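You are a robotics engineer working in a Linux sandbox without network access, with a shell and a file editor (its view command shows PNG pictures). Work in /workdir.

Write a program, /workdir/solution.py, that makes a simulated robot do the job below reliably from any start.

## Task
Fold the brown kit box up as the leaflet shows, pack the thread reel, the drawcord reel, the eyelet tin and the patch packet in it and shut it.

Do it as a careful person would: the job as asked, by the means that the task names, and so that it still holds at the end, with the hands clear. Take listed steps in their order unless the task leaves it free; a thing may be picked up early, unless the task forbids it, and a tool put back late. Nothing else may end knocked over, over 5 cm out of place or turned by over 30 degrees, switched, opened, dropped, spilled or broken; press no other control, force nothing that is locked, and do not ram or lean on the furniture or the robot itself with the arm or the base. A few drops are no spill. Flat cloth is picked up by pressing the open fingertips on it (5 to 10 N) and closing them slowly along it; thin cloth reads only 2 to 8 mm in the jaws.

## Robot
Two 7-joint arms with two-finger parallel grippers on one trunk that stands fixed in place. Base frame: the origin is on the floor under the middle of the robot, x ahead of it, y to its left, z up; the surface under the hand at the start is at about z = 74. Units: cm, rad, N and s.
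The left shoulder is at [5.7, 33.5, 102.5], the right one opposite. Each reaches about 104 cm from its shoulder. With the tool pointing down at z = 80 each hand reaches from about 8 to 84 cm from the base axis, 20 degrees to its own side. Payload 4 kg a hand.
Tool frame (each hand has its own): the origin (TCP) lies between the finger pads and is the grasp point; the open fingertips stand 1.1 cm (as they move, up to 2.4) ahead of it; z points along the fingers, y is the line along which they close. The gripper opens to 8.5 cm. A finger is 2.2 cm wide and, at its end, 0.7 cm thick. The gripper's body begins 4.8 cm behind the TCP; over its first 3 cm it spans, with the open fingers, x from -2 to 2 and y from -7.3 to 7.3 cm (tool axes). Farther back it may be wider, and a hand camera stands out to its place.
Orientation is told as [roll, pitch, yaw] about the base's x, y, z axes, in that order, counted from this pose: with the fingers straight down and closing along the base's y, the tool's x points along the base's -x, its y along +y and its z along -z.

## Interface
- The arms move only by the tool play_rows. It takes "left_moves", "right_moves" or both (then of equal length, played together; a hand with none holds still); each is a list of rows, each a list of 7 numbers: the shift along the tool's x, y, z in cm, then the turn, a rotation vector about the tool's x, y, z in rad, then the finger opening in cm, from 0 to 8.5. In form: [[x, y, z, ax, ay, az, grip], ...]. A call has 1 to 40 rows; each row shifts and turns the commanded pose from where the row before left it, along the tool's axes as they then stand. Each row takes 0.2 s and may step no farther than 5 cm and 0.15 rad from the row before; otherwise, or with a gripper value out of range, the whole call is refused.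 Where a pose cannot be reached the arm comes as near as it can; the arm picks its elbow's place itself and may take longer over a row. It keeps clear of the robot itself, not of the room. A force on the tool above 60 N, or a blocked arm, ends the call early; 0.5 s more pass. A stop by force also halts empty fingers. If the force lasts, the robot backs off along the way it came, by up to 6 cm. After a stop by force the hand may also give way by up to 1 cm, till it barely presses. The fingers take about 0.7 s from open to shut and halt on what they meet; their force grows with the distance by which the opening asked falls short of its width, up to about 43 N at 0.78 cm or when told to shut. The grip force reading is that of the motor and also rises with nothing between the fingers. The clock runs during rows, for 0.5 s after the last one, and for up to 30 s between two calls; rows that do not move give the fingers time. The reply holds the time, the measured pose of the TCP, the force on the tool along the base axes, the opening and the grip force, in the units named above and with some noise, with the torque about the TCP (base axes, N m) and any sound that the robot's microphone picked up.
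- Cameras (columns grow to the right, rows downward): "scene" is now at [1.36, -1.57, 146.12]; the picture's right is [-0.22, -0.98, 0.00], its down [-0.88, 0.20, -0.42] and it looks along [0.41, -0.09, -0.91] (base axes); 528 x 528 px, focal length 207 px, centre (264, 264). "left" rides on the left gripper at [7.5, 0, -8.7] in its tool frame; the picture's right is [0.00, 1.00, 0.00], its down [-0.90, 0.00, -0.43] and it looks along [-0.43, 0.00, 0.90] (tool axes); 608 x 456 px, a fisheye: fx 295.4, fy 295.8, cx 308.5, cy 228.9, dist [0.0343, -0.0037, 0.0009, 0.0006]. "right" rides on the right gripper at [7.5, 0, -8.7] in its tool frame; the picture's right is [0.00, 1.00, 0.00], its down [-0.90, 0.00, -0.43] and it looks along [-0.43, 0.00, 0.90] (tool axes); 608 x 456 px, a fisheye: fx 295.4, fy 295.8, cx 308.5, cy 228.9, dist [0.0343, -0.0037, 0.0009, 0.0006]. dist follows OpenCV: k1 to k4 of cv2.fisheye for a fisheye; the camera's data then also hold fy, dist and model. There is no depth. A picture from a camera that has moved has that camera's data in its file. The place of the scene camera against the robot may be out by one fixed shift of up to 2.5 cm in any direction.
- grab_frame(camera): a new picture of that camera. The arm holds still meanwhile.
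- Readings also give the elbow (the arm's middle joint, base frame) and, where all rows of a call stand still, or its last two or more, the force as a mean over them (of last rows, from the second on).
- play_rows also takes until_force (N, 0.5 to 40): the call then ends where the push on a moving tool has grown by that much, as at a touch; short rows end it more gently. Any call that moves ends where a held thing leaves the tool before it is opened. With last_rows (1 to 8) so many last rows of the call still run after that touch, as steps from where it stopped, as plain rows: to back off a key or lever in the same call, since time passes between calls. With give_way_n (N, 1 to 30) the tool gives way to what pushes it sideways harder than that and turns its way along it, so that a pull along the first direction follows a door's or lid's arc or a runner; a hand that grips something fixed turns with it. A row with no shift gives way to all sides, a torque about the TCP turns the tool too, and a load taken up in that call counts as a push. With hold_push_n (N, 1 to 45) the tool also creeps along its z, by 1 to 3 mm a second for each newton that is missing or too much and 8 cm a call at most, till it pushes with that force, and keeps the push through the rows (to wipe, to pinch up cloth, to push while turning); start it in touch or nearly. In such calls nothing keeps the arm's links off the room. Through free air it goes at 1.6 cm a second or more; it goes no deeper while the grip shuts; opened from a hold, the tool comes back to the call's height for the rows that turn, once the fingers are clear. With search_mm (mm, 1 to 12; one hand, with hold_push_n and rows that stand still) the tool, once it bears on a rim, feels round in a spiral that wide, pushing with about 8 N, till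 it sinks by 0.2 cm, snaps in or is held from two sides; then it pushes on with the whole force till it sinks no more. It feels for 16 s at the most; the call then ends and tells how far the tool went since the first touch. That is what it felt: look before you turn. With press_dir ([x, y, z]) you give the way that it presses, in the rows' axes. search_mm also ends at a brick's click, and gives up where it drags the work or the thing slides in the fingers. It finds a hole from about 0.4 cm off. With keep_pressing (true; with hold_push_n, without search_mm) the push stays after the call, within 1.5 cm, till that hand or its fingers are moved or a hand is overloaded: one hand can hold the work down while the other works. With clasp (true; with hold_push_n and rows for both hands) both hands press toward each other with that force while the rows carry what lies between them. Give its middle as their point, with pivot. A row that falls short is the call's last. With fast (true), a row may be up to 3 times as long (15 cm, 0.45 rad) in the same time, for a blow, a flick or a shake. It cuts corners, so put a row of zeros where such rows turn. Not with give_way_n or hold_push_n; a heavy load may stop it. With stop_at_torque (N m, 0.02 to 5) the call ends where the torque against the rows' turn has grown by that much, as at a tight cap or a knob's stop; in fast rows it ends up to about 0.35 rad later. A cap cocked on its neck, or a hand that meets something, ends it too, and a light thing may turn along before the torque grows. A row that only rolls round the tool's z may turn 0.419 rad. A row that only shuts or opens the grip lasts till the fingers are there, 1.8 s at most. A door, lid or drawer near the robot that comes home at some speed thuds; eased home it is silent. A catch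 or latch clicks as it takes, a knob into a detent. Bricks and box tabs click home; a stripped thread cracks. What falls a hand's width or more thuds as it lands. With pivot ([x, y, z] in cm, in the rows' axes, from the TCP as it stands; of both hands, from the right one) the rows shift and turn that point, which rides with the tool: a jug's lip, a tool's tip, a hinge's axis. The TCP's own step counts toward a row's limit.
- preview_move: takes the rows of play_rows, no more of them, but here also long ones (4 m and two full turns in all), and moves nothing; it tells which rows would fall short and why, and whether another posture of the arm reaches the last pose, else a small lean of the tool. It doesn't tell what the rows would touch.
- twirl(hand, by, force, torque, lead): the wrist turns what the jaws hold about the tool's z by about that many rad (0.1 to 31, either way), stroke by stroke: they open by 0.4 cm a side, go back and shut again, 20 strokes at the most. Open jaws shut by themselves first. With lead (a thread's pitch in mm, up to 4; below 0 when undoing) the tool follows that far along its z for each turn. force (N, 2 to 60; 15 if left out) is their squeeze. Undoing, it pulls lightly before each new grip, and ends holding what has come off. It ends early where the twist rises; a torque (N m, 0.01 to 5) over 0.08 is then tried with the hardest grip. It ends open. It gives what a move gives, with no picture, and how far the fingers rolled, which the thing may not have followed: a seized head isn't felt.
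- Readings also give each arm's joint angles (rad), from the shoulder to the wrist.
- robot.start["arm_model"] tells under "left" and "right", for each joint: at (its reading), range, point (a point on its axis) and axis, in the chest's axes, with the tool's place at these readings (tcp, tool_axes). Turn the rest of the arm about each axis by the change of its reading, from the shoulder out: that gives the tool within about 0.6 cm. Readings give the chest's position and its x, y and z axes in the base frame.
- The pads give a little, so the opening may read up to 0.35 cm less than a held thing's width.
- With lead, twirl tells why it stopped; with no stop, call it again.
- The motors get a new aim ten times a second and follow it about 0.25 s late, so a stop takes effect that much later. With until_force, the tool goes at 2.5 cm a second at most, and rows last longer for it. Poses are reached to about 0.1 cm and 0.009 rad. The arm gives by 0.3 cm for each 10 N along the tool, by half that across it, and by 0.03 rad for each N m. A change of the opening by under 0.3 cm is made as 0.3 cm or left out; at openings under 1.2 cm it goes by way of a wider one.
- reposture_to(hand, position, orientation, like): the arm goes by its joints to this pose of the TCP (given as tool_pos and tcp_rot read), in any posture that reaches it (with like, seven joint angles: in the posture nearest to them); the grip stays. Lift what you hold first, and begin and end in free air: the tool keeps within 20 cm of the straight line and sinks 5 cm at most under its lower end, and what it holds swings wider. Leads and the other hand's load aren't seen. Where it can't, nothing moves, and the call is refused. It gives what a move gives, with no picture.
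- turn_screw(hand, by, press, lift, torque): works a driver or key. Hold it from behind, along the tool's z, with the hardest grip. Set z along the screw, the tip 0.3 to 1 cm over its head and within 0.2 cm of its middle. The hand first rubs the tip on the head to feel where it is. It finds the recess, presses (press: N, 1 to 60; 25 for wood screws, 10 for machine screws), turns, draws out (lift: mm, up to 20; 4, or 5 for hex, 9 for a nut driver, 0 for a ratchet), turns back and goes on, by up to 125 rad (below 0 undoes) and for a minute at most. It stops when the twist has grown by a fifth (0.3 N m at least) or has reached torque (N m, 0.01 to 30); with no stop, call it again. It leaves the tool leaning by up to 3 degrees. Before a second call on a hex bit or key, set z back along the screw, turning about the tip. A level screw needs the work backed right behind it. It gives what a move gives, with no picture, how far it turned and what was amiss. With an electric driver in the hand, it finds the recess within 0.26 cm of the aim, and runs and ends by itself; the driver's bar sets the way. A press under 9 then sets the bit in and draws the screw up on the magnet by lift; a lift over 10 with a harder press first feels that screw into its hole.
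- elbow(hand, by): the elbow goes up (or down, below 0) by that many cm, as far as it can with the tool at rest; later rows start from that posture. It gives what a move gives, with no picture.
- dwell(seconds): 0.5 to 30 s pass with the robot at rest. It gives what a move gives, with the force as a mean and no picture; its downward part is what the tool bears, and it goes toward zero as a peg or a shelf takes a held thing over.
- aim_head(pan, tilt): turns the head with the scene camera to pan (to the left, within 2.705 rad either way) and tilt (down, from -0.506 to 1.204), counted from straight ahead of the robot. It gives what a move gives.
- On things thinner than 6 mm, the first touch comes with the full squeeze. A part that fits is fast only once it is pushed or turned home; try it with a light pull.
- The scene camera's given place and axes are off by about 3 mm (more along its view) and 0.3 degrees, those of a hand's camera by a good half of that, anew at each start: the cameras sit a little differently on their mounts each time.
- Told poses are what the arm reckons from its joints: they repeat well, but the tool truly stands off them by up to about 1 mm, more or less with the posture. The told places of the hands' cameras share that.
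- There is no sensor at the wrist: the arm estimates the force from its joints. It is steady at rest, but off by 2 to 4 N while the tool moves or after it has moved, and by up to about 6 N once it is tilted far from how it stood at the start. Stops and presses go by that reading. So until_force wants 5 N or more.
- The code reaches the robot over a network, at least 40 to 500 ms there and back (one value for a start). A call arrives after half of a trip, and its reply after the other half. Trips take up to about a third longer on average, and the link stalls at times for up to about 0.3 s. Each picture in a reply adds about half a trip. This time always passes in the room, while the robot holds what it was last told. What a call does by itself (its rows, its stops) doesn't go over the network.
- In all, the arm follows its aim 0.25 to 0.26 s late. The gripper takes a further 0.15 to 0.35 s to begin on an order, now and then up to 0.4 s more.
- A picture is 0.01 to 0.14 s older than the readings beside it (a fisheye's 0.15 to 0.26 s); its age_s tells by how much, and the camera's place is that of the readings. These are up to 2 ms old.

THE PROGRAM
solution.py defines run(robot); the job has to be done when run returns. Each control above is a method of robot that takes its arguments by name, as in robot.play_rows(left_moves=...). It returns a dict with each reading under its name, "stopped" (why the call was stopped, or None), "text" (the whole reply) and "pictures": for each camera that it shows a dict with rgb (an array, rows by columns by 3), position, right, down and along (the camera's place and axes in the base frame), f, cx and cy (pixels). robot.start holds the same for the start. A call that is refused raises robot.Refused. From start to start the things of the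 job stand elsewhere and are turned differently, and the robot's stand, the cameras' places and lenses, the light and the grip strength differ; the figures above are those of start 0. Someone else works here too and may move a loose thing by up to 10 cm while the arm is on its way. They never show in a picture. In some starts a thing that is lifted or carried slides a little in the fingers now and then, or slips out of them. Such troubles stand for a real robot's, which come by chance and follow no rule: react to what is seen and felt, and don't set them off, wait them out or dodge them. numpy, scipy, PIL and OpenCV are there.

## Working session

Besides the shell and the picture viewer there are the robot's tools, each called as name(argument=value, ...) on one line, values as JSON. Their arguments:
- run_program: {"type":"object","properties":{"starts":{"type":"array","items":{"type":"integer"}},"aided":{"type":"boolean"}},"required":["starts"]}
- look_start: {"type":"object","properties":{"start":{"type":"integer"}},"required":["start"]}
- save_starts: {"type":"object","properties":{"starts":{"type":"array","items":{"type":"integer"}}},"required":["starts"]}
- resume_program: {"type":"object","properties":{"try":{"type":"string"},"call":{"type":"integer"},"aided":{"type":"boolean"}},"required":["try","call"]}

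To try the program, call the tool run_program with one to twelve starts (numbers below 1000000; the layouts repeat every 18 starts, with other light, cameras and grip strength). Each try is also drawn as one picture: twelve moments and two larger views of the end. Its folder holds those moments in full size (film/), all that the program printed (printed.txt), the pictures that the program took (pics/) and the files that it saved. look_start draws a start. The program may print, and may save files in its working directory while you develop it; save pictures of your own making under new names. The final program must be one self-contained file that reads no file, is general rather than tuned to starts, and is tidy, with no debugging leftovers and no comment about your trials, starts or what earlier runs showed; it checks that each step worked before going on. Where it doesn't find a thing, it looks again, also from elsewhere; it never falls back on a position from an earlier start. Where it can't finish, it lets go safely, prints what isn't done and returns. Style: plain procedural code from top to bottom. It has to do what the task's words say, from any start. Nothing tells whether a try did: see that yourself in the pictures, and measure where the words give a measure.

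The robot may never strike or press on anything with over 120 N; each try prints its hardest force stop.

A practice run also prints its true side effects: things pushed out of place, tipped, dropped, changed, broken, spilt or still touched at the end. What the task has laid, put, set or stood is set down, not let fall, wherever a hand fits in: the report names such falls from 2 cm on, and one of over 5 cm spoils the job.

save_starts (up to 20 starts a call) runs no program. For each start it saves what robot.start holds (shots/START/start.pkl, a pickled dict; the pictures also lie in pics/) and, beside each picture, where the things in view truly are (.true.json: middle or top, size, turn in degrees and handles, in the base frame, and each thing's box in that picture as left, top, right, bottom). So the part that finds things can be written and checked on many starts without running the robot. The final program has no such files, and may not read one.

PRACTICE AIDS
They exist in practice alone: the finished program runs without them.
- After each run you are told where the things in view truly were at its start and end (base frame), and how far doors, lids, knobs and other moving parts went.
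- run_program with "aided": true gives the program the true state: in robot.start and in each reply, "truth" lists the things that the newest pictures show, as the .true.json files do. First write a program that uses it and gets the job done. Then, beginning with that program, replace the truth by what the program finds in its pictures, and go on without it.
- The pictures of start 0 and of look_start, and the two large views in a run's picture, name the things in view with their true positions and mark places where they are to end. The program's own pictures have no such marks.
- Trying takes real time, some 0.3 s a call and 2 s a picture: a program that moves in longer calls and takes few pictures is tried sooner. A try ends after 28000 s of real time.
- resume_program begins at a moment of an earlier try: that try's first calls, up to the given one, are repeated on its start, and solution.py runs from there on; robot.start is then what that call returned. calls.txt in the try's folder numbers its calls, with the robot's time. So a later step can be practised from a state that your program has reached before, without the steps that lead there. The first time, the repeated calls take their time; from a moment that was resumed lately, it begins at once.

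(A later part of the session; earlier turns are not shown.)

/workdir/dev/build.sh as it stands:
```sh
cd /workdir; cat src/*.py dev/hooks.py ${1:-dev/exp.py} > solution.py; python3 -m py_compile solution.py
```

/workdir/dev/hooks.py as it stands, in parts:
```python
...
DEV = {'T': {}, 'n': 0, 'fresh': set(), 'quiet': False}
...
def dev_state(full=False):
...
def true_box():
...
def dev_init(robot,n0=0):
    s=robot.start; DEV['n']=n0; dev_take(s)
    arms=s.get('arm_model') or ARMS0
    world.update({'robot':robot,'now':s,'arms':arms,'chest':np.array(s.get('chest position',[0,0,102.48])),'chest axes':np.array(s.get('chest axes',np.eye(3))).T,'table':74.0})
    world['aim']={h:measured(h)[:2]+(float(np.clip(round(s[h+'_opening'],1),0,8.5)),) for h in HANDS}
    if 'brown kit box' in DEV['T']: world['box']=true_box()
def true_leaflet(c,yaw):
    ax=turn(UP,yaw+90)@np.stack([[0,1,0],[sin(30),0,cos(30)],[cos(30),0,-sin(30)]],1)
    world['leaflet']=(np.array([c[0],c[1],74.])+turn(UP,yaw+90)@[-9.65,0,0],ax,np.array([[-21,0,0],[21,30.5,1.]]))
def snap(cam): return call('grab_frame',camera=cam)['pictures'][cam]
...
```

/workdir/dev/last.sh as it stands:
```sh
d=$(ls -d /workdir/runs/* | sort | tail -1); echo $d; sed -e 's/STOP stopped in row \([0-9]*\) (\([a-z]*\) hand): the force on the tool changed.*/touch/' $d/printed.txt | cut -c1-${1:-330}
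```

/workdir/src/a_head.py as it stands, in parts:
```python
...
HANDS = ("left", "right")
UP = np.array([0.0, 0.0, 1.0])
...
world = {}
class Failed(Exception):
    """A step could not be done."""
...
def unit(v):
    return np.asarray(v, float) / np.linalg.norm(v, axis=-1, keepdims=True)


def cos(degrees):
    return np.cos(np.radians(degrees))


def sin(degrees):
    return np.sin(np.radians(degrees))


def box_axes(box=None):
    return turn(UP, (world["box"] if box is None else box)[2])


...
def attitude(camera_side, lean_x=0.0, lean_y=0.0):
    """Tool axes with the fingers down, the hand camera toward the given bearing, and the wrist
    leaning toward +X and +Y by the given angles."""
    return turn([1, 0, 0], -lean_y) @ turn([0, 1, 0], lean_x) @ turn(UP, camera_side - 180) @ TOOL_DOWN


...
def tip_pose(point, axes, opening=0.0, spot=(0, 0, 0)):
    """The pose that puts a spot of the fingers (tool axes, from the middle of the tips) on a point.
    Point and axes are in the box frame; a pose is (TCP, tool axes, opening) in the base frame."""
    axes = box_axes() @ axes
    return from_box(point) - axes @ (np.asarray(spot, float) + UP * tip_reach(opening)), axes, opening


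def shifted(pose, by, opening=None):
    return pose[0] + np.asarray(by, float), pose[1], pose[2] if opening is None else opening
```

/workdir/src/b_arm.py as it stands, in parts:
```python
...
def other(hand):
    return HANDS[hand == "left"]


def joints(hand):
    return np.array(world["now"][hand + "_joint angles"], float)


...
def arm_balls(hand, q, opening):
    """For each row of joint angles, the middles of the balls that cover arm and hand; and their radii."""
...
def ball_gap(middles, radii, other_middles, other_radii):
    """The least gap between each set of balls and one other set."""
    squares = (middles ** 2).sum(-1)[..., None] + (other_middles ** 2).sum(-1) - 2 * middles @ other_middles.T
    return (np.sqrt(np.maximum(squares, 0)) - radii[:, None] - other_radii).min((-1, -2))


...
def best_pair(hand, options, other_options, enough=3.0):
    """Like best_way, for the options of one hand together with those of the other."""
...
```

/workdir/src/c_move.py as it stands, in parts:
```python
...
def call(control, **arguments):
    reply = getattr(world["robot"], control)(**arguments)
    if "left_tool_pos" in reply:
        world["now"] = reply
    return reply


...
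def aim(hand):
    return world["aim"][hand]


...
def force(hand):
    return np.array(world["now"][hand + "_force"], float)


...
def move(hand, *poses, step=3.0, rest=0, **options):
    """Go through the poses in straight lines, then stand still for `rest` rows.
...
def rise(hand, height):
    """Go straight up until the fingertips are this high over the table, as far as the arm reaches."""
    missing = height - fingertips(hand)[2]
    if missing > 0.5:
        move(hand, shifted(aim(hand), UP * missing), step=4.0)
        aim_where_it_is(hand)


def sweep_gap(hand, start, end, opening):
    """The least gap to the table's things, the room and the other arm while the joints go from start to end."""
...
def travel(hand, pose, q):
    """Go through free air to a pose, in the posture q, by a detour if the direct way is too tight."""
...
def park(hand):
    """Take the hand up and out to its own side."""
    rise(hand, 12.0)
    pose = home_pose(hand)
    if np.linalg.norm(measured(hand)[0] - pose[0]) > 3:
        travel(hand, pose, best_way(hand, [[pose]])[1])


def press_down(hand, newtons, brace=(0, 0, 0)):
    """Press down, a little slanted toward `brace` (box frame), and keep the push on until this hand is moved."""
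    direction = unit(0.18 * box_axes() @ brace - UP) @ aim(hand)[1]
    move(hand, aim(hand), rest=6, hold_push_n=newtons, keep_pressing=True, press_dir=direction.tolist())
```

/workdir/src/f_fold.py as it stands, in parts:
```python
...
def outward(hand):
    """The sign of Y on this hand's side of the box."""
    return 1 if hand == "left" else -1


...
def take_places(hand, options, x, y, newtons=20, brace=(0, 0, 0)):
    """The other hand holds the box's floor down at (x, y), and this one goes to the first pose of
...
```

View /workdir/dev/m0.png

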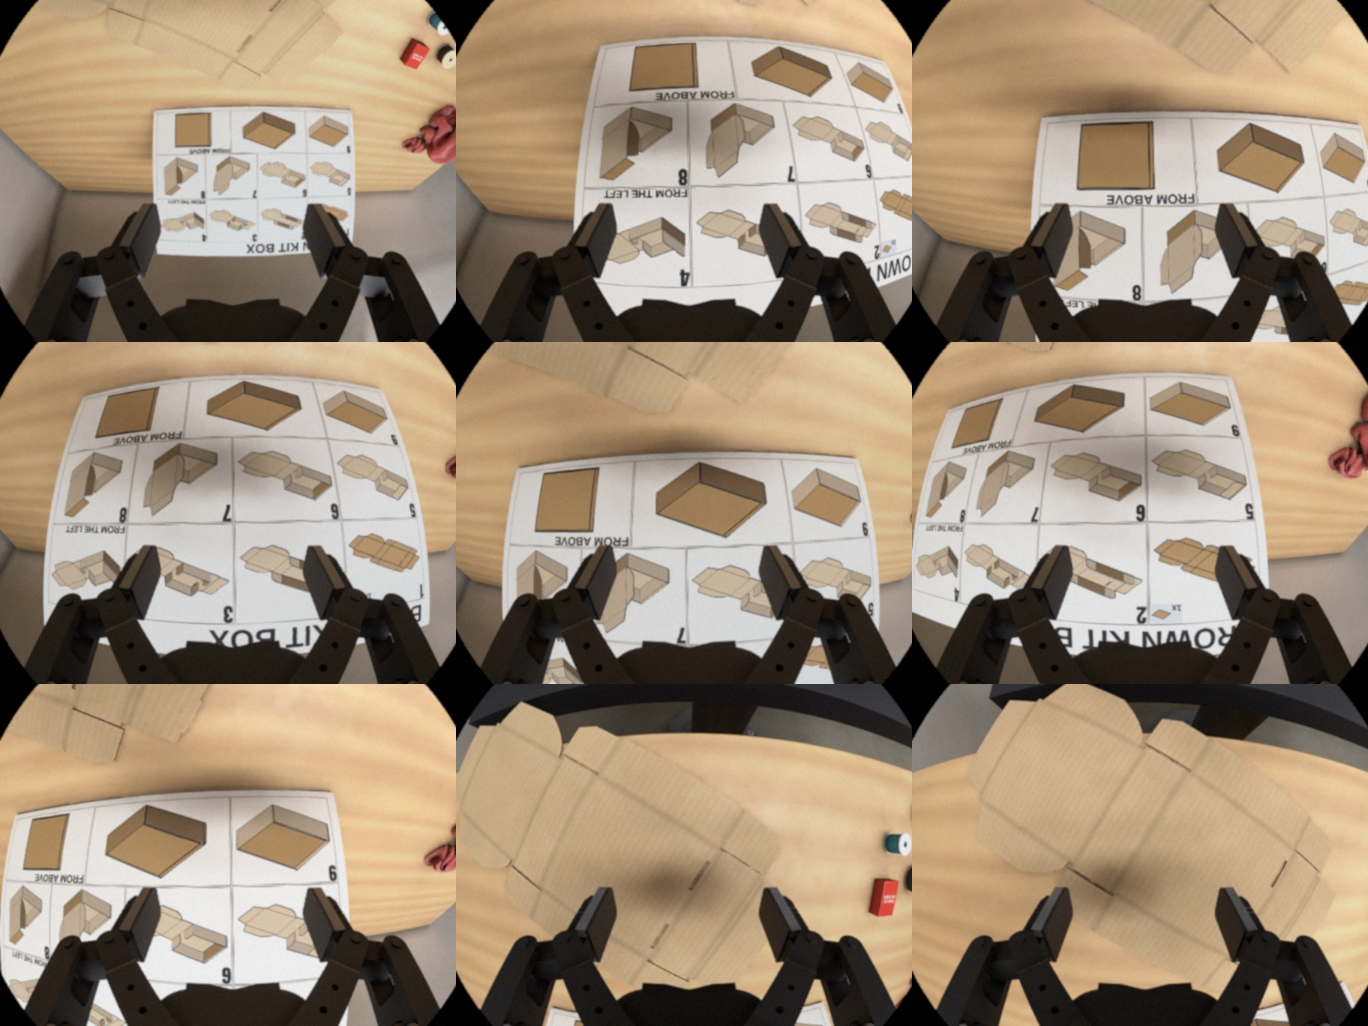

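```bash
cd /workdir && cat > dev/exp.py <<'EOF'
def side_test(sign, w, lean, squeezes, tops):
    hand = "left" if sign < 0 else "right"
    choices = [(attitude(side, sign*lean, ly * outward(hand)), y * outward(hand)) for ly in (0,) for y in (1, 3, 5) for side in (90, 270)]
    def place(out, z, axes, y):
        s = np.sign(axes[0, 1]) * sign
        return tip_pose([sign * (7.65 + out), y, z], axes, w, (0, s * w / 2 if w else -s*0.55, 0))
    options = [[place(6, 12, *c), place(6, 0, *c), place(2, 4.5, *c), place(-3.6, 1.0, *c)] for c in choices]
    choice = choices[take_places(hand, options, -sign * 4.5, 0.0, 40, (sign, 0, 0))]
    print(choice)
    at = lambda out, z: place(out, z, *choice)
    name='brown kit box '+('left side' if sign>0 else 'right side')
    L=5.1
    for squeeze in squeezes:
        move(hand, at(L + 0.7, 3.0))
        move(hand, at(L + 0.7, 0.6))
        move(hand, at(L + 0.7, -0.4), step=0.2, until_force=5)
        floor = aim(hand)[0][2] - at(0, 0)[0][2] - 0.03
        move(hand, at(L + 0.7, floor), at(L - squeeze, floor), step=0.5, rest=2)
        arc = [at((L - squeeze) * cos(a), (L - squeeze / 2) * sin(a) + floor) for a in range(4, 49, 4)]
        for k in range(0,len(arc),3): move(hand, *arc[k:k+3],rest=2)
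        ok=DEV['T'][name]['now']>35
        move(hand, at(L + 1.2, L * sin(48)), step=1.5)
        if ok: break
    else: return
    r=3.8
    on=lambda a: at(r*cos(a)+0.15*sin(a), 0.15+r*sin(a)-0.15*cos(a))
    move(hand, at(5.8, 0.4), at(4.5, 0.4), at(3.2, 1.8), on(70), on(90), step=0.7, rest=3)
    for top,wait in tops:
        move(hand, *[on(a) for a in np.linspace(90,top,6)], step=0.7, rest=3)
        if wait: call('dwell',seconds=wait)
        print('top',top,dev_state(True), force(hand))
        move(hand, *[on(a) for a in np.linspace(top,50,7)], step=1.0, rest=3)
        print('rest',dev_state(True))
def run(robot):
    dev_init(robot)
    true_leaflet([77,-20],-98)
    side_test(-1, 4.0, 6, (0.7,1.0,1.4,1.8), [(130,0),(130,20),(150,0),(170,0),(185,0)])
    world['box']=true_box()
    side_test(1, 0.0, 0, (1.0,1.4,1.8), [(178,0),(195,0),(195,10)])
    park('right'); park('left'); snap('scene'); call('dwell',seconds=30); print(dev_state(True))
EOF
sh dev/build.sh
```

```text
(no output)
```

run_program(starts=[2], aided=true)

```text
start 2: the program ran to its end; ended at 241 s after 66 calls; force stops 0; side effects: none; picture: runs/013_start2/film.png
truly, at the start (base frame, cm): brown kit box middle [44.1, -22.2, 74.1], turned 178.0 degrees; thread reel middle [36.9, 2.9, 75.6], turned 80.0 degrees; brown kit box inside top [44.1, -22.3, 74.3], turned 178.0 degrees; drawcord reel middle [48.8, 15.1, 75.2], turned 59.0 degrees; eyelet tin middle [37.3, 10.6, 75.0], turned -76.0 degrees; patch packet middle [49.5, 2.9, 75.1], turned -96.0 degrees; red long-sleeved top middle [69.1, 29.3, 76.4], its own corners (two of the hem, then the upper outer ends) [[70.4, 38.9, 74.5], [77.9, 20.7, 74.3], [71.6, 25.0, 74.8], [63.6, 28.7, 74.3]], the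 middle of its top edge [75.7, 31.7, 74.1], 20% lying open; brown kit box left side middle [54.3, -22.4, 74.1], turned to -0.0 degrees (shut 90.0, open 0.0); brown kit box left front ear middle [54.6, -11.7, 74.1], turned to -0.0 degrees (shut 90.0, open 0.0); brown kit box front wall middle [44.4, -11.4, 74.1], turned to -0.0 degrees (shut 90.0, open 0.0); brown kit box inner wall middle [44.6, -5.7, 74.1], turned to 0.0 degrees (shut 90.0, open 0.0); brown kit box wall top middle [44.5, -8.6, 74.1], turned to -0.0 degrees (shut 90.0, open 0.0); brown kit box left back ear middle [54.0, -33.1, 74.1], turned to 0.0 degrees (shut 90.0, open 0.0); brown kit box back wall middle [43.8, -32.9, 74.1], turned to -0.0 degrees (shut 90.0, open 0.0); brown kit box right side middle [33.9, -21.9, 74.1], turned to -0.0 degrees (shut 90.0, open 0.0); brown kit box right front ear middle [34.2, -11.2, 74.1], turned to -0.0 degrees (shut 90.0, open 0.0)
truly, at the end (base frame, cm): brown kit box middle [44.6, -22.5, 74.2], turned 180.0 degrees; thread reel middle [36.9, 2.9, 75.6], turned 80.0 degrees; brown kit box inside top [44.5, -22.7, 74.3], turned 180.0 degrees; drawcord reel middle [48.8, 15.1, 75.2], turned 59.0 degrees; eyelet tin middle [37.3, 10.6, 75.0], turned -76.0 degrees; patch packet middle [49.5, 2.9, 75.1], turned -96.0 degrees; brown kit box right back ear middle [34.7, -32.5, 76.5], turned to -39.1 degrees (shut 90.0, open 0.0); brown kit box lid middle [44.4, -43.5, 74.1], turned to -0.0 degrees (shut 90.0, open 0.0); brown kit box left back ear middle [53.8, -32.5, 76.9], turned to -45.2 degrees (shut 90.0, open 0.0); brown kit box back wall middle [44.5, -33.3, 74.2], turned to 0.0 degrees (shut 90.0, open 0.0); brown kit box right lid wing middle [35.2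, -43.7, 74.2], turned to 0.1 degrees (shut 90.0, open 0.0); brown kit box left lid wing middle [53.5, -43.9, 74.2], turned to 0.0 degrees (shut 90.0, open 0.0); brown kit box right side middle [36.6, -22.5, 76.7], turned to 82.8 degrees (shut 90.0, open 0.0); brown kit box lid flap middle [44.3, -53.2, 74.1], turned to 0.0 degrees (shut 90.0, open 0.0); brown kit box left side middle [51.9, -22.6, 76.7], turned to 96.8 degrees (shut 90.0, open 0.0); brown kit box right front ear middle [35.0, -12.3, 76.5], turned to -35.8 degrees (shut 90.0, open 0.0)
truly, parts that move: brown kit box left side turns from 90 (shut) to 0 (open) degrees: -0 at the start, -0 to 161.9 on the way, 96.8 at the end; brown kit box left front ear turns from 90 (shut) to 0 (open) degrees: -0 at the start, -78.9 to -0 on the way, -45.1 at the end; brown kit box front wall turns from 90 (shut) to 0 (open) degrees: -0 at the start, -0 to -0 on the way, 0 at the end; brown kit box inner wall turns from 90 (shut) to 0 (open) degrees: 0 at the start, 0 to 0 on the way, 0 at the end; brown kit box wall top turns from 90 (shut) to 0 (open) degrees: -0 at the start, -0 to -0 on the way, 0 at the end; brown kit box left back ear turns from 90 (shut) to 0 (open) degrees: 0 at the start, -78.9 to 0.1 on the way, -45.2 at the end; brown kit box back wall turns from 90 (shut) to 0 (open) degrees: -0 at the start, -0.1 to -0 on the way, 0 at the end; brown kit box right side turns from 90 (shut) to 0 (open) degrees: -0 at the start, -0 to 161 on the way, 82.8 at the end
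0. ]
#43 travel:331<take_places r[14.16 -3.02 12.  ] F[-1. -0.  1.] w0.0 dq0.01
(array([[-0.,  1.,  0.],
       [ 1.,  0.,  0.],
       [ 0.,  0., -1.]]), -3)
#44 side_test:506 r[13.98 -2.92  3.  ] F[ 0. -2.  0.] w0.0
#45 side_test:507 r[14.01 -2.98  0.57] F[ 0. -1.  2.] w0.0
#46 side_test:508 r[14.02 -3.03 -0.04] F[ 0. -1.  3.] w0.0 touch
#47 side_test:510 r[13.33 -2.99  0.24] F[16.  0. -0.] w0.0 Ls=3
#48 side_test:512 r[13.16 -3.04  1.15] F[15. -0. -1.] w0.0 Ls=14
#49 side_test:512 r[12.8  -3.1   2.13] F[14. -2. -0.] w0.0 Ls=26
#50 side_test:512 r[12.23 -3.11  3.07] F[12. -1.  3.] w0.0 Ls=38
#51 side_test:512 r[11.61 -3.12  3.72] F[11. -2.  5.] w0.0 Ls=48
#52 side_test:514 r[14.41 -2.99  3.74] F[-0. -0.  0.] w0.0 Ls=21
#53 side_test:519 r[ 8.51 -3.    3.98] F[ 6.  0. -1.] w0.0 Ls=98 box=[ 44.3 -22.6  74.1  -1.    0. ]
#54 side_test:521 r[ 4.89 -3.01  1.68] F[ 2. -2. 24.] w0.0 Ls=154 Lfe=-53 Rbe=-40 Lbe=-53
top 178  Rs=82 Ls=154 Rfe=-36 Lfe=-53 Rbe=-40 Lbe=-53 FW=0 WT=0 IW=0 BW=0 box=[ 44.4 -22.6  74.1  -1.    0. ] [ 1.9 -1.9 23.8]
#55 side_test:524 r[10.73 -2.98  2.99] F[-0. -0.  1.] w0.0 Ls=82 Lfe=-35 Lbe=-35
rest  Rs=82 Ls=82 Rfe=-36 Lfe=-35 Rbe=-40 Lbe=-35 FW=0 WT=0 IW=0 BW=0 box=[ 44.4 -22.6  74.1  -1.    0. ]
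#56 side_test:521 r[ 4.66 -3.01  1.29] F[-6. -4. 44.] w0.0 Ls=162 Lfe=-79 Lbe=-79
top 195  Rs=83 Ls=162 Rfe=-36 Lfe=-79 Rbe=-40 Lbe=-79 FW=0 WT=0 IW=0 BW=0 box=[ 44.4 -22.6  74.1  -1.    0. ] [-5.9 -4.2 44. ]
#57 side_test:524 r[10.73 -2.98  3.05] F[-1. -0.  2.] w0.0 Ls=90 Lfe=-40 Lbe=-40
rest  Rs=83 Ls=90 Rfe=-36 Lfe=-40 Rbe=-40 Lbe=-40 FW=0 WT=0 IW=0 BW=0 box=[ 44.4 -22.6  74.1  -1.    0. ]
#58 side_test:521 r[ 4.71 -3.01  1.29] F[-5. -3. 44.] w0.0 Ls=162 Lfe=-79 Lbe=-79
#59 side_test:522 dwell Rbe=-39 box=[ 44.5 -22.6  74.1   0.    0. ]
top 195  Rs=83 Ls=162 Rfe=-36 Lfe=-79 Rbe=-39 Lbe=-79 FW=-0 WT=0 IW=0 BW=0 box=[ 44.5 -22.6  74.1   0.    0. ] [-3.7 -2.6 42. ]
#60 side_test:524 r[10.83 -3.03  3.04] F[-1.  0.  1.] w0.0 Ls=97 Lfe=-45 Lbe=-45
rest  Rs=83 Ls=97 Rfe=-36 Lfe=-45 Rbe=-39 Lbe=-45 FW=-0 WT=0 IW=0 BW=0 box=[ 44.5 -22.6  74.1   0.    0. ]
#61 rise:291<park r[10.81 -2.97 12.06] F[ 0.  0. -0.] w0.0
#62 travel:331<park r[ -1.78 -18.    31.58] F[ 1. -1. -1.] w0.0 dq0.01
#63 rise:291<park l[-3.83 -0.24  9.38] F[-0. -1.  2.] w0.0
#64 travel:331<park l[-4.14 62.   31.51] F[ 0. -1.  1.] w0.0 dq0.03
#65 snap:491 grab_frame [taken: ]
#66  dwell
 Rs=83 Ls=97 Rfe=-36 Rbe=-39 Lbe=-45 BW=0 Lid=-0 Rw=0 Lw=0 Fl=0 box=[ 44.6 -22.5  74.2   0.    0. ]
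```

```bash
cd /workdir && sh dev/last.sh 170 | head -62
```

```text
/workdir/runs/013_start2
#1 set_opening:284<travel r[ 6.34  2.34 28.64] F[-0. -0. -0.] w0.0 box=[ 44.1 -22.2  74.1  -2.    0. ]
#2 travel:331<take_places r[ 4.48  0.05 11.96] F[ 0. -1.  1.] w0.0 dq0.01
#3 take_places:381<side_test r[4.44 0.04 1.12] F[-0.  0.  1.] w0.0
#4 press_down:351<take_places r[4.47 0.02 0.68] F[-2. -2. 43.] w0.0 box=[ 44.1 -22.2  74.1  -1.    0. ]
#5 set_opening:284<travel l[ 6.46 38.85 21.61] F[ 1. -1.  0.] w4.0
#6 travel:331<take_places l[-11.68   5.01  12.26] F[ 2. -2.  1.] w4.0 dq0.03
(array([[-0.  ,  0.99,  0.1 ],
       [ 1.  ,  0.  ,  0.  ],
       [-0.  ,  0.1 , -0.99]]), 5)
#7 side_test:506 l[-11.51   5.03   3.32] F[-0. -1.  1.] w4.0
#8 side_test:507 l[-11.5    5.05   0.81] F[-0. -1.  2.] w4.0
#9 side_test:508 l[-11.56   5.05   0.23] F[ 0. -2.  2.] w4.0 touch
#10 side_test:510 l[-10.65   4.97   0.21] F[-9. -1.  5.] w4.1
#11 side_test:512 l[-10.57   4.98   0.9 ] F[-7. -2. -1.] w4.1 Rs=8 box=[ 44.2 -22.1  74.1  -2.    0. ]
#12 side_test:512 l[-9.67  5.    2.09] F[-0. -3.  2.] w4.0 Rs=-0
#13 side_test:512 l[-9.17  5.    2.97] F[ 1. -1. -0.] w4.0
#14 side_test:512 l[-8.58  5.03  3.72] F[-1. -1.  0.] w4.0
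#15 side_test:514 l[-11.82   5.     3.93] F[ 1. -2.  1.] w4.0
#16 side_test:506 l[-11.39   4.91   3.17] F[ 0. -3.  1.] w4.0
#17 side_test:507 l[-11.35   4.96   0.78] F[ 2. -0.  3.] w4.0
#18 side_test:508 l[-11.41   4.95   0.21] F[-1. -2.  2.] w4.0 touch
#19 side_test:510 l[-10.58   4.97   0.22] F[-11.   1.   4.] w4.1
#20 side_test:512 l[-10.5    4.98   0.92] F[-9. -2. -0.] w4.1 Rs=8
#21 side_test:512 l[-10.25   5.     1.83] F[-9. -0.  1.] w4.1 Rs=19
#22 side_test:512 l[-9.76  5.    2.8 ] F[-9. -1.  3.] w4.1 Rs=31
#23 side_test:512 l[-9.1   4.99  3.66] F[-11.  -1.   4.] w4.1 Rs=43
#24 side_test:514 l[-11.93   5.02   4.07] F[-0.  1.  1.] w4.0 Rs=17
#25 side_test:519 l[-6.    4.96  4.17] F[-4. -2.  1.] w4.0 Rs=85
#26 side_test:521 l[-3.33  4.93  3.59] F[-1. -1.  5.] w4.0 Rs=124
top 130  Rs=124 Ls=0 Rfe=0 Lfe=-0 Rbe=0 Lbe=0 FW=0 WT=-0 IW=-0 BW=0 box=[ 44.3 -22.1  74.1  -2.    0. ] [-1.5 -1.3  4.7]
#27 side_test:524 l[-8.17  5.01  3.27] F[ 1. -1.  2.] w4.0 Rs=65
rest  Rs=65 Ls=0 Rfe=0 Lfe=-0 Rbe=0 Lbe=0 FW=0 WT=-0 IW=-0 BW=0 box=[ 44.3 -22.1  74.1  -2.    0. ]
#28 side_test:521 l[-3.29  5.05  3.51] F[-4.  2.  6.] w4.0 Rs=125
#29 side_test:522 dwell
top 130  Rs=126 Ls=0 Rfe=0 Lfe=-0 Rbe=0 Lbe=0 FW=0 WT=-0 IW=-0 BW=0 box=[ 44.3 -22.1  74.1  -2.    0. ] [-3.6  1.8  5.4]
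#30 side_test:524 l[-8.12  5.02  3.2 ] F[ 1. -2.  2.] w4.0 Rs=74
rest  Rs=74 Ls=0 Rfe=0 Lfe=-0 Rbe=0 Lbe=0 FW=0 WT=-0 IW=-0 BW=0 box=[ 44.3 -22.1  74.1  -2.    0. ]
#31 side_test:521 l[-2.57  4.94  2.83] F[-5.  0.  8.] w4.0 Rs=139 Rfe=-9 Rbe=-9
top 150  Rs=139 Ls=0 Rfe=-9 Lfe=-0 Rbe=-9 Lbe=0 FW=0 WT=-0 IW=-0 BW=0 box=[ 44.3 -22.1  74.1  -2.    0. ] [-4.5  0.4  8.4]
#32 side_test:524 l[-8.18  4.97  3.14] F[ 0. -1.  1.] w4.0 Rs=79 Rfe=-1 Rbe=-1
rest  Rs=79 Ls=0 Rfe=-1 Lfe=-0 Rbe=-1 Lbe=0 FW=0 WT=-0 IW=-0 BW=0 box=[ 44.3 -22.1  74.1  -2.    0. ]
#33 side_test:521 l[-2.15  4.94  2.22] F[-11.   2.  21.] w4.1 Rs=150 Rfe=-36 Rbe=-36
top 170  Rs=150 Ls=0 Rfe=-36 Lfe=-0 Rbe=-36 Lbe=0 FW=0 WT=-0 IW=-0 BW=0 box=[ 44.3 -22.1  74.1  -2.    0. ] [-10.7   2.5  20.6]
#34 side_test:524 l[-8.16  5.    3.11] F[-0. -1.  0.] w4.0 Rs=85 Rfe=-25 Rbe=-25
rest  Rs=85 Ls=0 Rfe=-25 Lfe=-0 Rbe=-25 Lbe=0 FW=0 WT=-0 IW=-0 BW=0 box=[ 44.3 -22.1  74.1  -2.    0. ]
#35 side_test:521 l[-2.02  4.97  1.54] F[-7.  7. 21.] w4.2 Rs=161 Rfe=-78 Rbe=-78
top 185  Rs=161 Ls=0 Rfe=-78 Lfe=-0 Rbe=-78 Lbe=0 FW=0 WT=-0 IW=-0 BW=0 box=[ 44.3 -22.1  74.1  -2.    0. ] [-7.2  7.1 21.4]
#36 side_test:524 l[-8.16  4.98  3.15] F[ 0. -1. -1.] w4.0 Rs=91 Rfe=-39 Rbe=-39
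rest  Rs=91 Ls=0 Rfe=-39 Lfe=-0 Rbe=-39 Lbe=0 FW=0 WT=-0 IW=-0 BW=0 box=[ 44.3 -22.1  74.1  -2.    0. ]
#37 rise:291<take_places l[-8.39  4.93 12.01] F[ 0.  1. -1.] w4.0
#38 rise:291<take_places r[ 3.97 -0.04 10.08] F[ 0. -1. -0.] w0.0
#39 set_opening:284<travel l[-8.28  4.91 11.84] F[ 1. -2.  2.] w0.0
#40 travel:331<take_places l[-4.45 -0.   12.02] F[1. 0. 0.] w0.0 dq0.02
#41 take_places:381<side_test l[-4.44 -0.    1.28] F[-0. -2.  1.] w0.0 Rs=82 Rfe=-36 box=[ 44.1 -22.1  74.2  -1.    0. ]
#42 press_down:351<take_places l[-4.11 -0.31  0.6 ] F[-10.  11.  39.] w0.0 box=[ 44.3 -22.4  74.1  -1.    0. ]
#43 travel:331<take_places r[14.16 -3.02 12.  ] F[-1. -0.  1.] w0.0 dq0.01
(array([[-0.,  1.,  0.],
       [ 1.,  0.,  0.],
       [ 0.,  0., -1.]]), -3)
#44 side_test:506 r[13.98 -2.92  3.  ] F[ 0. -2.  0.] w0.0
#45 side_test:507 r[14.01 -2.98  0.57] F[ 0. -1.  2.] w0.0
```

View /workdir/runs/013_start2/film.png

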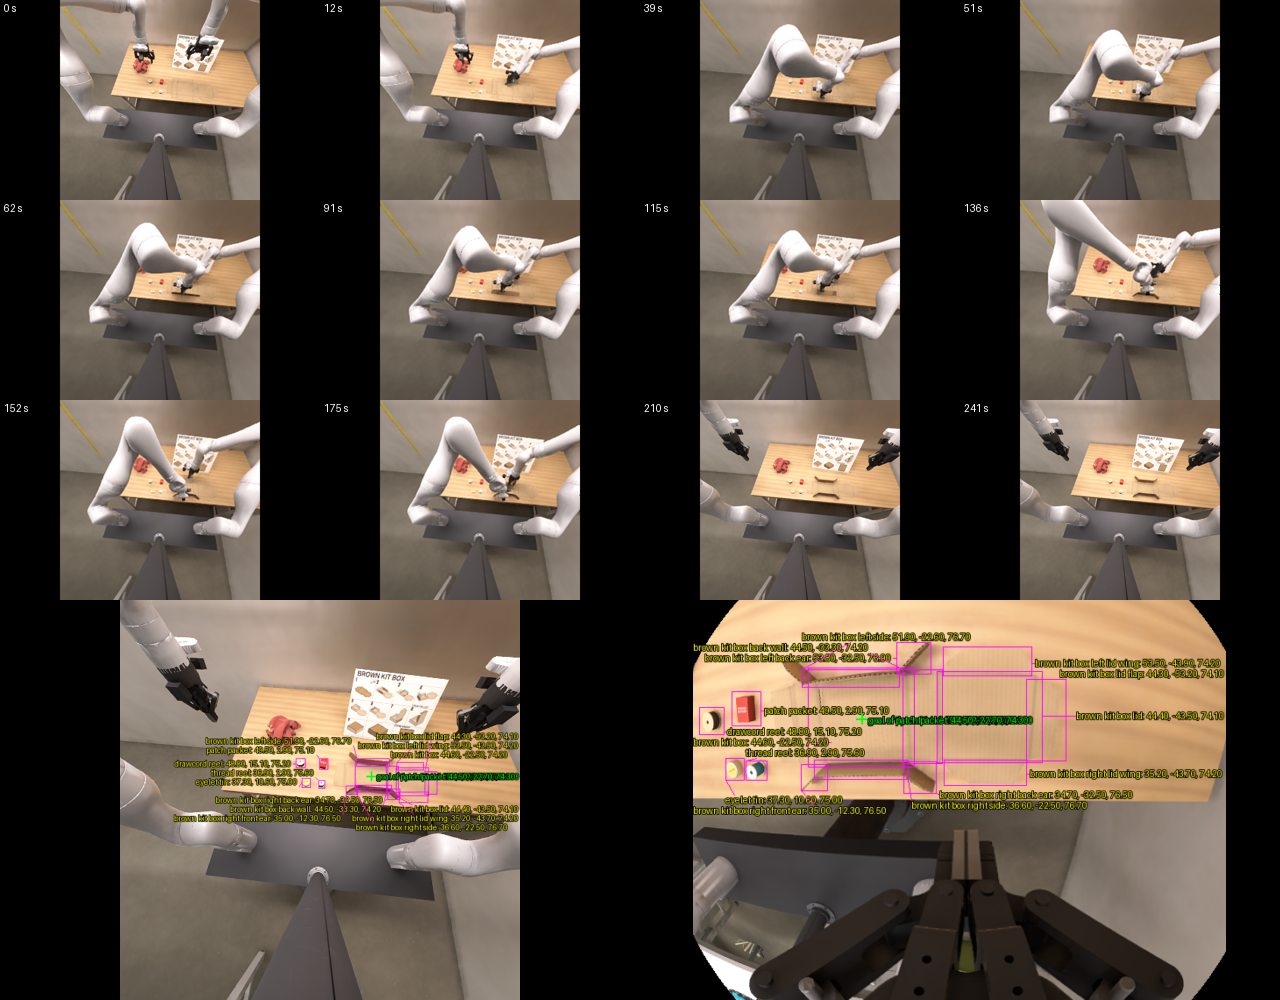

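```bash
cd /workdir
python3 - <<'EOF'
s=open('src/c_move.py').read()
i=s.index('def press_down')
s=s[:i]+'''def press_down(hand, newtons, brace=(0, 0, 0)):
    """Press down, a little slanted toward `brace` (box frame), and keep the push on until this hand is moved.
    The arm is twice as stiff along the tool as across it, which the direction allows for."""
    push = newtons * (0.18 * box_axes() @ brace - UP) @ aim(hand)[1]
    direction = unit(push * [1, 1, 0.55])
    move(hand, aim(hand), rest=6, hold_push_n=float(push @ direction), keep_pressing=True, press_dir=direction.tolist())
'''
open('src/c_move.py','w').write(s)
EOF
cat > src/f_fold.py <<'EOF'

# ---------------------------------------------------------------------------- folding

X, Y = np.eye(3)[:2]
SHUT_FINGERS = np.array([[x, y * side, z] for x in (-1.1, 1.1) for side in (-1, 1)
                         for y, z in ((0.55, 0), (1.25, -0.6), (1.25, -3.0))])


def outward(hand):
    """The sign of Y on this hand's side of the box."""
    return 1 if hand == "left" else -1


def holding_options(hand, spots):
    """Ways to set the shut fingers on the card at one of the spots, leaning toward the hand's own side."""
    leans = [(0, 25), (0, 35), (20, 25), (-20, 25), (20, 35), (-20, 35), (0, 45), (-20, 45), (20, 45)]
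    all_axes = [attitude(side, lean_x, lean_y * outward(hand)) for lean_x, lean_y in leans for side in (0, 90, 180, 270)]
    return [[tip_pose([*spot, z], axes) for z in (12.0, 1.3)] for spot in spots for axes in all_axes]


def take_places(hand, options, spots, newtons, brace=(0, 0, 0)):
    """The other hand holds the card down at one of the spots, and this one goes to the first pose of
    the option that has the most room beside it. Gives that option's number."""
    holder, holds = other(hand), holding_options(other(hand), spots)
    (number, q), (hold, hold_q), margin = best_pair(hand, options, holds)
    print('margin', margin, number, hold)
    if margin < 0:
        raise Failed("there is no room for both hands at the box")
    for each in HANDS:
        rise(each, 12.0)
    if sweep_gap(holder, joints(holder), hold_q, 0.0) < 1.4 or \
            ball_gap(*arm_balls(holder, hold_q[None], 0.0), *[a.squeeze() for a in arm_balls(hand, joints(hand)[None], aim(hand)[2])]) < 3:
        park(hand)
    travel(holder, holds[hold][0], hold_q)
    move(holder, holds[hold][1])
    press_down(holder, newtons, brace)
    travel(hand, options[number][0], q)
    return number


def on_face(crease, flat, first, angle, radius, axes):
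    """The pose in which the shut fingers lie against a flap's outer face, `radius` from its crease.
    Unfolded, the flap points along `flat`; it swings toward `first` and stands at `angle`."""
    normal = flat * sin(angle) - first * cos(angle)
    depth = 0.15 - (SHUT_FINGERS @ axes.T @ normal).min()
    return tip_pose(crease + radius * (flat * cos(angle) + first * sin(angle)) + depth * normal, axes)


def on_edge(crease, flat, length, angle, axes):
    """The pose in which the back of the upright fingers lies against the edge of a rising flap."""
    return tip_pose(crease + flat * (length * cos(angle) + 1.3) + UP * max(0.15, length * sin(angle) - 1.7), axes)


def scoop(hand, crease, flat, length, axes, squeeze, top=48):
    """Lift a flat flap by its edge: the fingertips, on the table, press against the edge and go up along its arc."""
    def at(out, z):
        return tip_pose(crease * [1, 1, 0] + flat * (out + 0.55) + UP * z, axes)

    move(hand, at(length + 0.8, 3.0), at(length + 0.8, 0.6))
    move(hand, at(length + 0.8, -0.4), step=0.2, until_force=5)
    floor = aim(hand)[0][2] - at(0, 0)[0][2] - 0.05
    move(hand, at(length + 0.8, floor), at(length - squeeze, floor), step=0.5, rest=2)
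    arc = [at((length - squeeze) * cos(a), (length - squeeze / 2) * sin(a) + floor) for a in np.linspace(0, top, 13)[1:]]
    for k in range(0, 12, 4): move(hand, *arc[k:k+4], rest=2)
    move(hand, at(length + 1.0, length * sin(top)), step=1.5)


def hold(seconds):
    while seconds > 0:
        call("dwell", seconds=min(30, seconds))
        seconds -= 30


def fold_side(sign, squeezes=(1.0, 1.4, 1.8), overbend=136.0, seconds=20):
    """Raise a side wall and bend it past upright, so that it springs back to about upright."""
    hand, flat = "left" if sign < 0 else "right", sign * X
    choices = [(flat * 7.65 + Y * y * outward(hand) + 0.15 * UP, attitude(side)) for y in (1, 3, 5) for side in (90, 270)]
    options = [[shifted(on_edge(c, flat, 5.1, 0, a), 12 * UP), on_edge(c, flat, 5.1, 0, a), on_face(c, flat, UP, overbend, 3.4, a)] for c, a in choices]
    crease, axes = choices[take_places(hand, options, [(-sign * 1.5, y * outward(hand)) for y in (0, -2)], 40, flat)]
    for squeeze in squeezes:
        look()
        scoop(hand, crease, flat, 5.1, axes, squeeze)
        if angle_of("left side" if sign > 0 else "right side") > 8:
            break
    else:
        raise Failed("a side wall could not be lifted")
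    move(hand, *[on_edge(crease, flat, 5.1, a, axes) for a in range(0, 90, 10)],
         *[on_face(crease, flat, UP, a, 3.4, axes) for a in np.linspace(90, overbend, 6)], step=1.0, rest=2)
    hold(seconds)
    move(hand, *[on_face(crease, flat, UP, a, 3.4, axes) for a in np.linspace(overbend, 60, 7)], step=1.5)
    return hand, crease, flat, axes


def fold_ears(end, overbend=165.0, seconds=15):
    """Swing both ears at one end of the box in, past square."""
    hand = "left" if end > 0 else "right"

    def path(sign, axes, angles):
        return [on_face(np.array([sign * 7.9, end * 7.82, 2.3]), end * Y, -sign * X, a, 3.7, axes) for a in angles]

    choices = [attitude(side) for side in (0, 90, 180, 270)]
    options = [[shifted(path(-1, a, [-20])[0], 9 * UP), *path(-1, a, (-20, 100, overbend)), *path(1, a, (-20, 100, overbend))] for a in choices]
    axes = choices[take_places(hand, options, [(0, -end * 4.5)], 20)]
    for sign in (-1, 1):
        look()
        start = path(sign, axes, [-20])[0]
        move(hand, shifted(start, 6 * UP), start)
        move(hand, *path(sign, axes, np.linspace(-20, overbend, 16)), step=1.2, rest=2)
        hold(seconds)
        move(hand, *path(sign, axes, np.linspace(overbend, 65, 8)), step=1.5)
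        rise(hand, 8.5)
EOF
cat >> dev/hooks.py <<'EOF'
def look(): world['box']=true_box()
def angle_of(n): return DEV['T']['brown kit box '+n]['now']
EOF
cat > dev/exp.py <<'EOF'
def run(robot):
    dev_init(robot)
    true_leaflet([77,-20],-98)
    hand, crease, flat, axes = fold_side(-1, (0.3,0.5,0.7,1.0,1.4), 136, 1)
    for t in (10,20,30,60,120):
        move(hand, *[on_face(crease, flat, UP, a, 3.4, axes) for a in np.linspace(90, 136, 6)], step=1.0, rest=2)
        DEV['quiet']=True; hold(t); DEV['quiet']=False
        print(t, dev_state(True))
        move(hand, *[on_face(crease, flat, UP, a, 3.4, axes) for a in np.linspace(136, 60, 7)], step=1.5)
    look()
    fold_side(1, (0.3,0.5,0.7,1.0,1.4))
    look()
    fold_ears(1)
    look()
    fold_ears(-1)
    park('right'); park('left'); snap('scene'); print(dev_state(True))
EOF
sh dev/build.sh
```

```text
(no output)
```

run_program(starts=[2], aided=true)

```text
start 2: the program ran to its end; ended at 619 s after 125 calls; force stops 0; side effects: none; picture: runs/014_start2/film.png
truly, at the start (base frame, cm): brown kit box middle [44.1, -22.2, 74.1], turned 178.0 degrees; thread reel middle [36.9, 2.9, 75.6], turned 80.0 degrees; brown kit box inside top [44.1, -22.3, 74.3], turned 178.0 degrees; drawcord reel middle [48.8, 15.1, 75.2], turned 59.0 degrees; eyelet tin middle [37.3, 10.6, 75.0], turned -76.0 degrees; patch packet middle [49.5, 2.9, 75.1], turned -96.0 degrees; red long-sleeved top middle [69.1, 29.3, 76.4], its own corners (two of the hem, then the upper outer ends) [[70.4, 38.9, 74.5], [77.9, 20.7, 74.3], [71.6, 25.0, 74.8], [63.6, 28.7, 74.3]], the middle of its top edge [75.7, 31.7, 74.1], 20% lying open; brown kit box left side middle [54.3, -22.4, 74.1], turned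 to -0.0 degrees (shut 90.0, open 0.0); brown kit box left front ear middle [54.6, -11.7, 74.1], turned to -0.0 degrees (shut 90.0, open 0.0); brown kit box front wall middle [44.4, -11.4, 74.1], turned to -0.0 degrees (shut 90.0, open 0.0); brown kit box inner wall middle [44.6, -5.7, 74.1], turned to 0.0 degrees (shut 90.0, open 0.0); brown kit box wall top middle [44.5, -8.6, 74.1], turned to -0.0 degrees (shut 90.0, open 0.0); brown kit box left back ear middle [54.0, -33.1, 74.1], turned to 0.0 degrees (shut 90.0, open 0.0); brown kit box back wall middle [43.8, -32.9, 74.1], turned to -0.0 degrees (shut 90.0, open 0.0); brown kit box right side middle [33.9, -21.9, 74.1], turned to -0.0 degrees (shut 90.0, open 0.0); brown kit box right front ear middle [34.2, -11.2, 74.1], turned to -0.0 degrees (shut 90.0, open 0.0)
truly, at the end (base frame, cm): brown kit box middle [44.6, -22.1, 74.2], turned 178.0 degrees; thread reel middle [36.9, 2.9, 75.6], turned 80.0 degrees; brown kit box inside top [44.6, -22.3, 74.3], turned 178.0 degrees; drawcord reel middle [48.8, 15.1, 75.2], turned 59.0 degrees; eyelet tin middle [37.3, 10.6, 75.0], turned -76.0 degrees; patch packet middle [49.5, 2.9, 75.1], turned -96.0 degrees; brown kit box right back ear middle [38.6, -29.5, 77.4], turned to 94.0 degrees (shut 90.0, open 0.0); brown kit box left back ear middle [50.0, -30.0, 77.5], turned to 92.7 degrees (shut 90.0, open 0.0); brown kit box lid middle [43.8, -43.0, 74.1], turned to 0.0 degrees (shut 90.0, open 0.0); brown kit box back wall middle [44.2, -32.8, 74.2], turned to -0.1 degrees (shut 90.0, open 0.0); brown kit box right lid wing middle [34.6, -43.0, 74.2], turned to 0.0 degrees (shut 90.0, open 0.0); brown kit box left lid wing middle [52.9, -43.7, 74.2], turned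 to 0.0 degrees (shut 90.0, open 0.0); brown kit box lid flap middle [43.4, -52.7, 74.1], turned to 0.0 degrees (shut 90.0, open 0.0); brown kit box right side middle [36.2, -21.8, 76.6], turned to 72.8 degrees (shut 90.0, open 0.0); brown kit box left side middle [53.0, -22.4, 76.6], turned to 71.8 degrees (shut 90.0, open 0.0); brown kit box right front ear middle [39.3, -14.2, 77.5], turned to 93.5 degrees (shut 90.0, open 0.0)
truly, parts that move: brown kit box left side turns from 90 (shut) to 0 (open) degrees: -0 at the start, -0 to 132.1 on the way, 71.8 at the end; brown kit box left front ear turns from 90 (shut) to 0 (open) degrees: -0 at the start, -0 to 156.7 on the way, 93.4 at the end; brown kit box front wall turns from 90 (shut) to 0 (open) degrees: -0 at the start, -0 to 0.1 on the way, 0.1 at the end; brown kit box inner wall turns from 90 (shut) to 0 (open) degrees: 0 at the start, 0 to 0 on the way, -0 at the end; brown kit box wall top turns from 90 (shut) to 0 (open) degrees: -0 at the start, -0 to -0 on the way, -0 at the end; brown kit box left back ear turns from 90 (shut) to 0 (open) degrees: 0 at the start, 0 to 155.5 on the way, 92.7 at the end; brown kit box back wall turns from 90 (shut) to 0 (open) degrees: -0 at the start, -0.1 to -0 on the way, -0.1 at the end; brown kit box right side turns from 90 (shut) to 0 (open) degrees: -0 at the start, -0 to 132.7 on the way, 72.8 at the end
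.] w0.0 box=[ 44.4 -22.   74.2  -2.    0. ]
#90 rise:291<take_places r[11.78 -5.05 12.1 ] F[1. 1. 0.] w0.0
#91 travel:331<take_places r[ 0.06 -4.49 11.97] F[-0.  0. -0.] w0.0 dq0.03
#92 take_places:388<fold_ears r[ 0.01 -4.48  1.37] F[ 0. -0.  2.] w0.0
#93 press_down:353<take_places r[ 0.08 -4.7   0.66] F[-2.  4. 19.] w0.0
#94 travel:331<take_places l[-10.73  10.73  11.32] F[-1. -2. -0.] w0.0 dq0.02
#95 fold_ears:460 l[-10.71  10.73   2.32] F[-0.  0.  1.] w0.0
#96 fold_ears:461 l[-5.4   4.7   2.31] F[-1. -1.  1.] w0.0 Rs=73 Rfe=157
#97 hold:423<fold_ears dwell
#98 fold_ears:463 l[-5.27 10.97  2.31] F[ 1. -1.  2.] w0.0 Rfe=93
#99 rise:291<fold_ears l[-5.25 10.98  8.45] F[-1. -2.  1.] w0.0
#100 fold_ears:460 l[10.65 10.61  2.21] F[ 0. -0.  2.] w0.0
#101 fold_ears:461 l[5.4  4.55 2.24] F[-1. -0.  2.] w0.0 Ls=72 Lfe=157
#102 hold:423<fold_ears dwell
#103 fold_ears:463 l[ 5.25 10.85  2.29] F[ 0. -2. -2.] w0.0 Lfe=93
#104 rise:291<fold_ears l[ 5.2  10.83  8.48] F[ 1. -1.  1.] w0.0
margin 1.9659986529717413 0 1
#105 rise:291<take_places l[ 5.27 10.91 11.97] F[-0.  1.  0.] w0.0
#106 rise:291<take_places r[-0.05 -5.36 11.37] F[-0.  0. -2.] w0.0 box=[ 44.5 -22.2  74.2  -2.    0. ]
#107 travel:331<take_places l[ 0.02  4.51 11.96] F[-2. -1.  0.] w0.0 dq0.01
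#108 take_places:388<fold_ears l[0.15 4.35 1.73] F[-2. -1.  9.] w0.0
#109 press_down:353<take_places l[0.25 4.27 1.75] F[-5. -1. 20.] w0.0 Rfe=95 Lfe=95
#110 travel:331<take_places r[-10.69 -10.78  11.38] F[ 1. -0.  1.] w0.0 dq0.03
#111 fold_ears:460 r[-10.74 -10.77   2.37] F[ 1. -1.  0.] w0.0
#112 fold_ears:461 r[-5.42 -4.63  2.38] F[ 2. -1.  1.] w0.0 Rbe=157
#113 hold:423<fold_ears dwell
#114 fold_ears:463 r[ -5.34 -10.95   2.36] F[1. 1. 0.] w0.0 Rbe=94
#115 rise:291<fold_ears r[ -5.2  -10.92   8.42] F[-0.  1.  0.] w0.0
#116 fold_ears:460 r[ 10.67 -10.82   2.27] F[1. 0. 0.] w0.0
#117 fold_ears:461 r[ 5.4  -4.67  2.32] F[-0. -0.  0.] w0.0 Lbe=156
#118 hold:423<fold_ears dwell
#119 fold_ears:463 r[  5.18 -11.08   2.34] F[-0. -1.  0.] w0.0 Lbe=93
#120 rise:291<fold_ears r[  5.19 -11.03   8.54] F[ 0. -0.  0.] w0.0
#121 rise:291<park r[  5.21 -10.97  11.95] F[-1.  0. -1.] w0.0
#122 travel:331<park r[ -1.85 -17.91  31.62] F[ 0. -1. -1.] w0.0 dq0.02
#123 rise:291<park l[ 0.01  4.71 10.73] F[-0. -1.  1.] w0.0 Rfe=94 Lfe=93
#124 travel:331<park l[-4.79 61.98 31.53] F[-0. -2.  1.] w0.0 dq0.03
#125 snap:529 grab_frame [taken: ]
 Rs=73 Ls=72 Rfe=94 Rbe=94 Lbe=93 BW=-0 Lid=0 Rw=0 Lw=0 Fl=0 box=[ 44.6 -22.1  74.2  -2.    0. ]
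```

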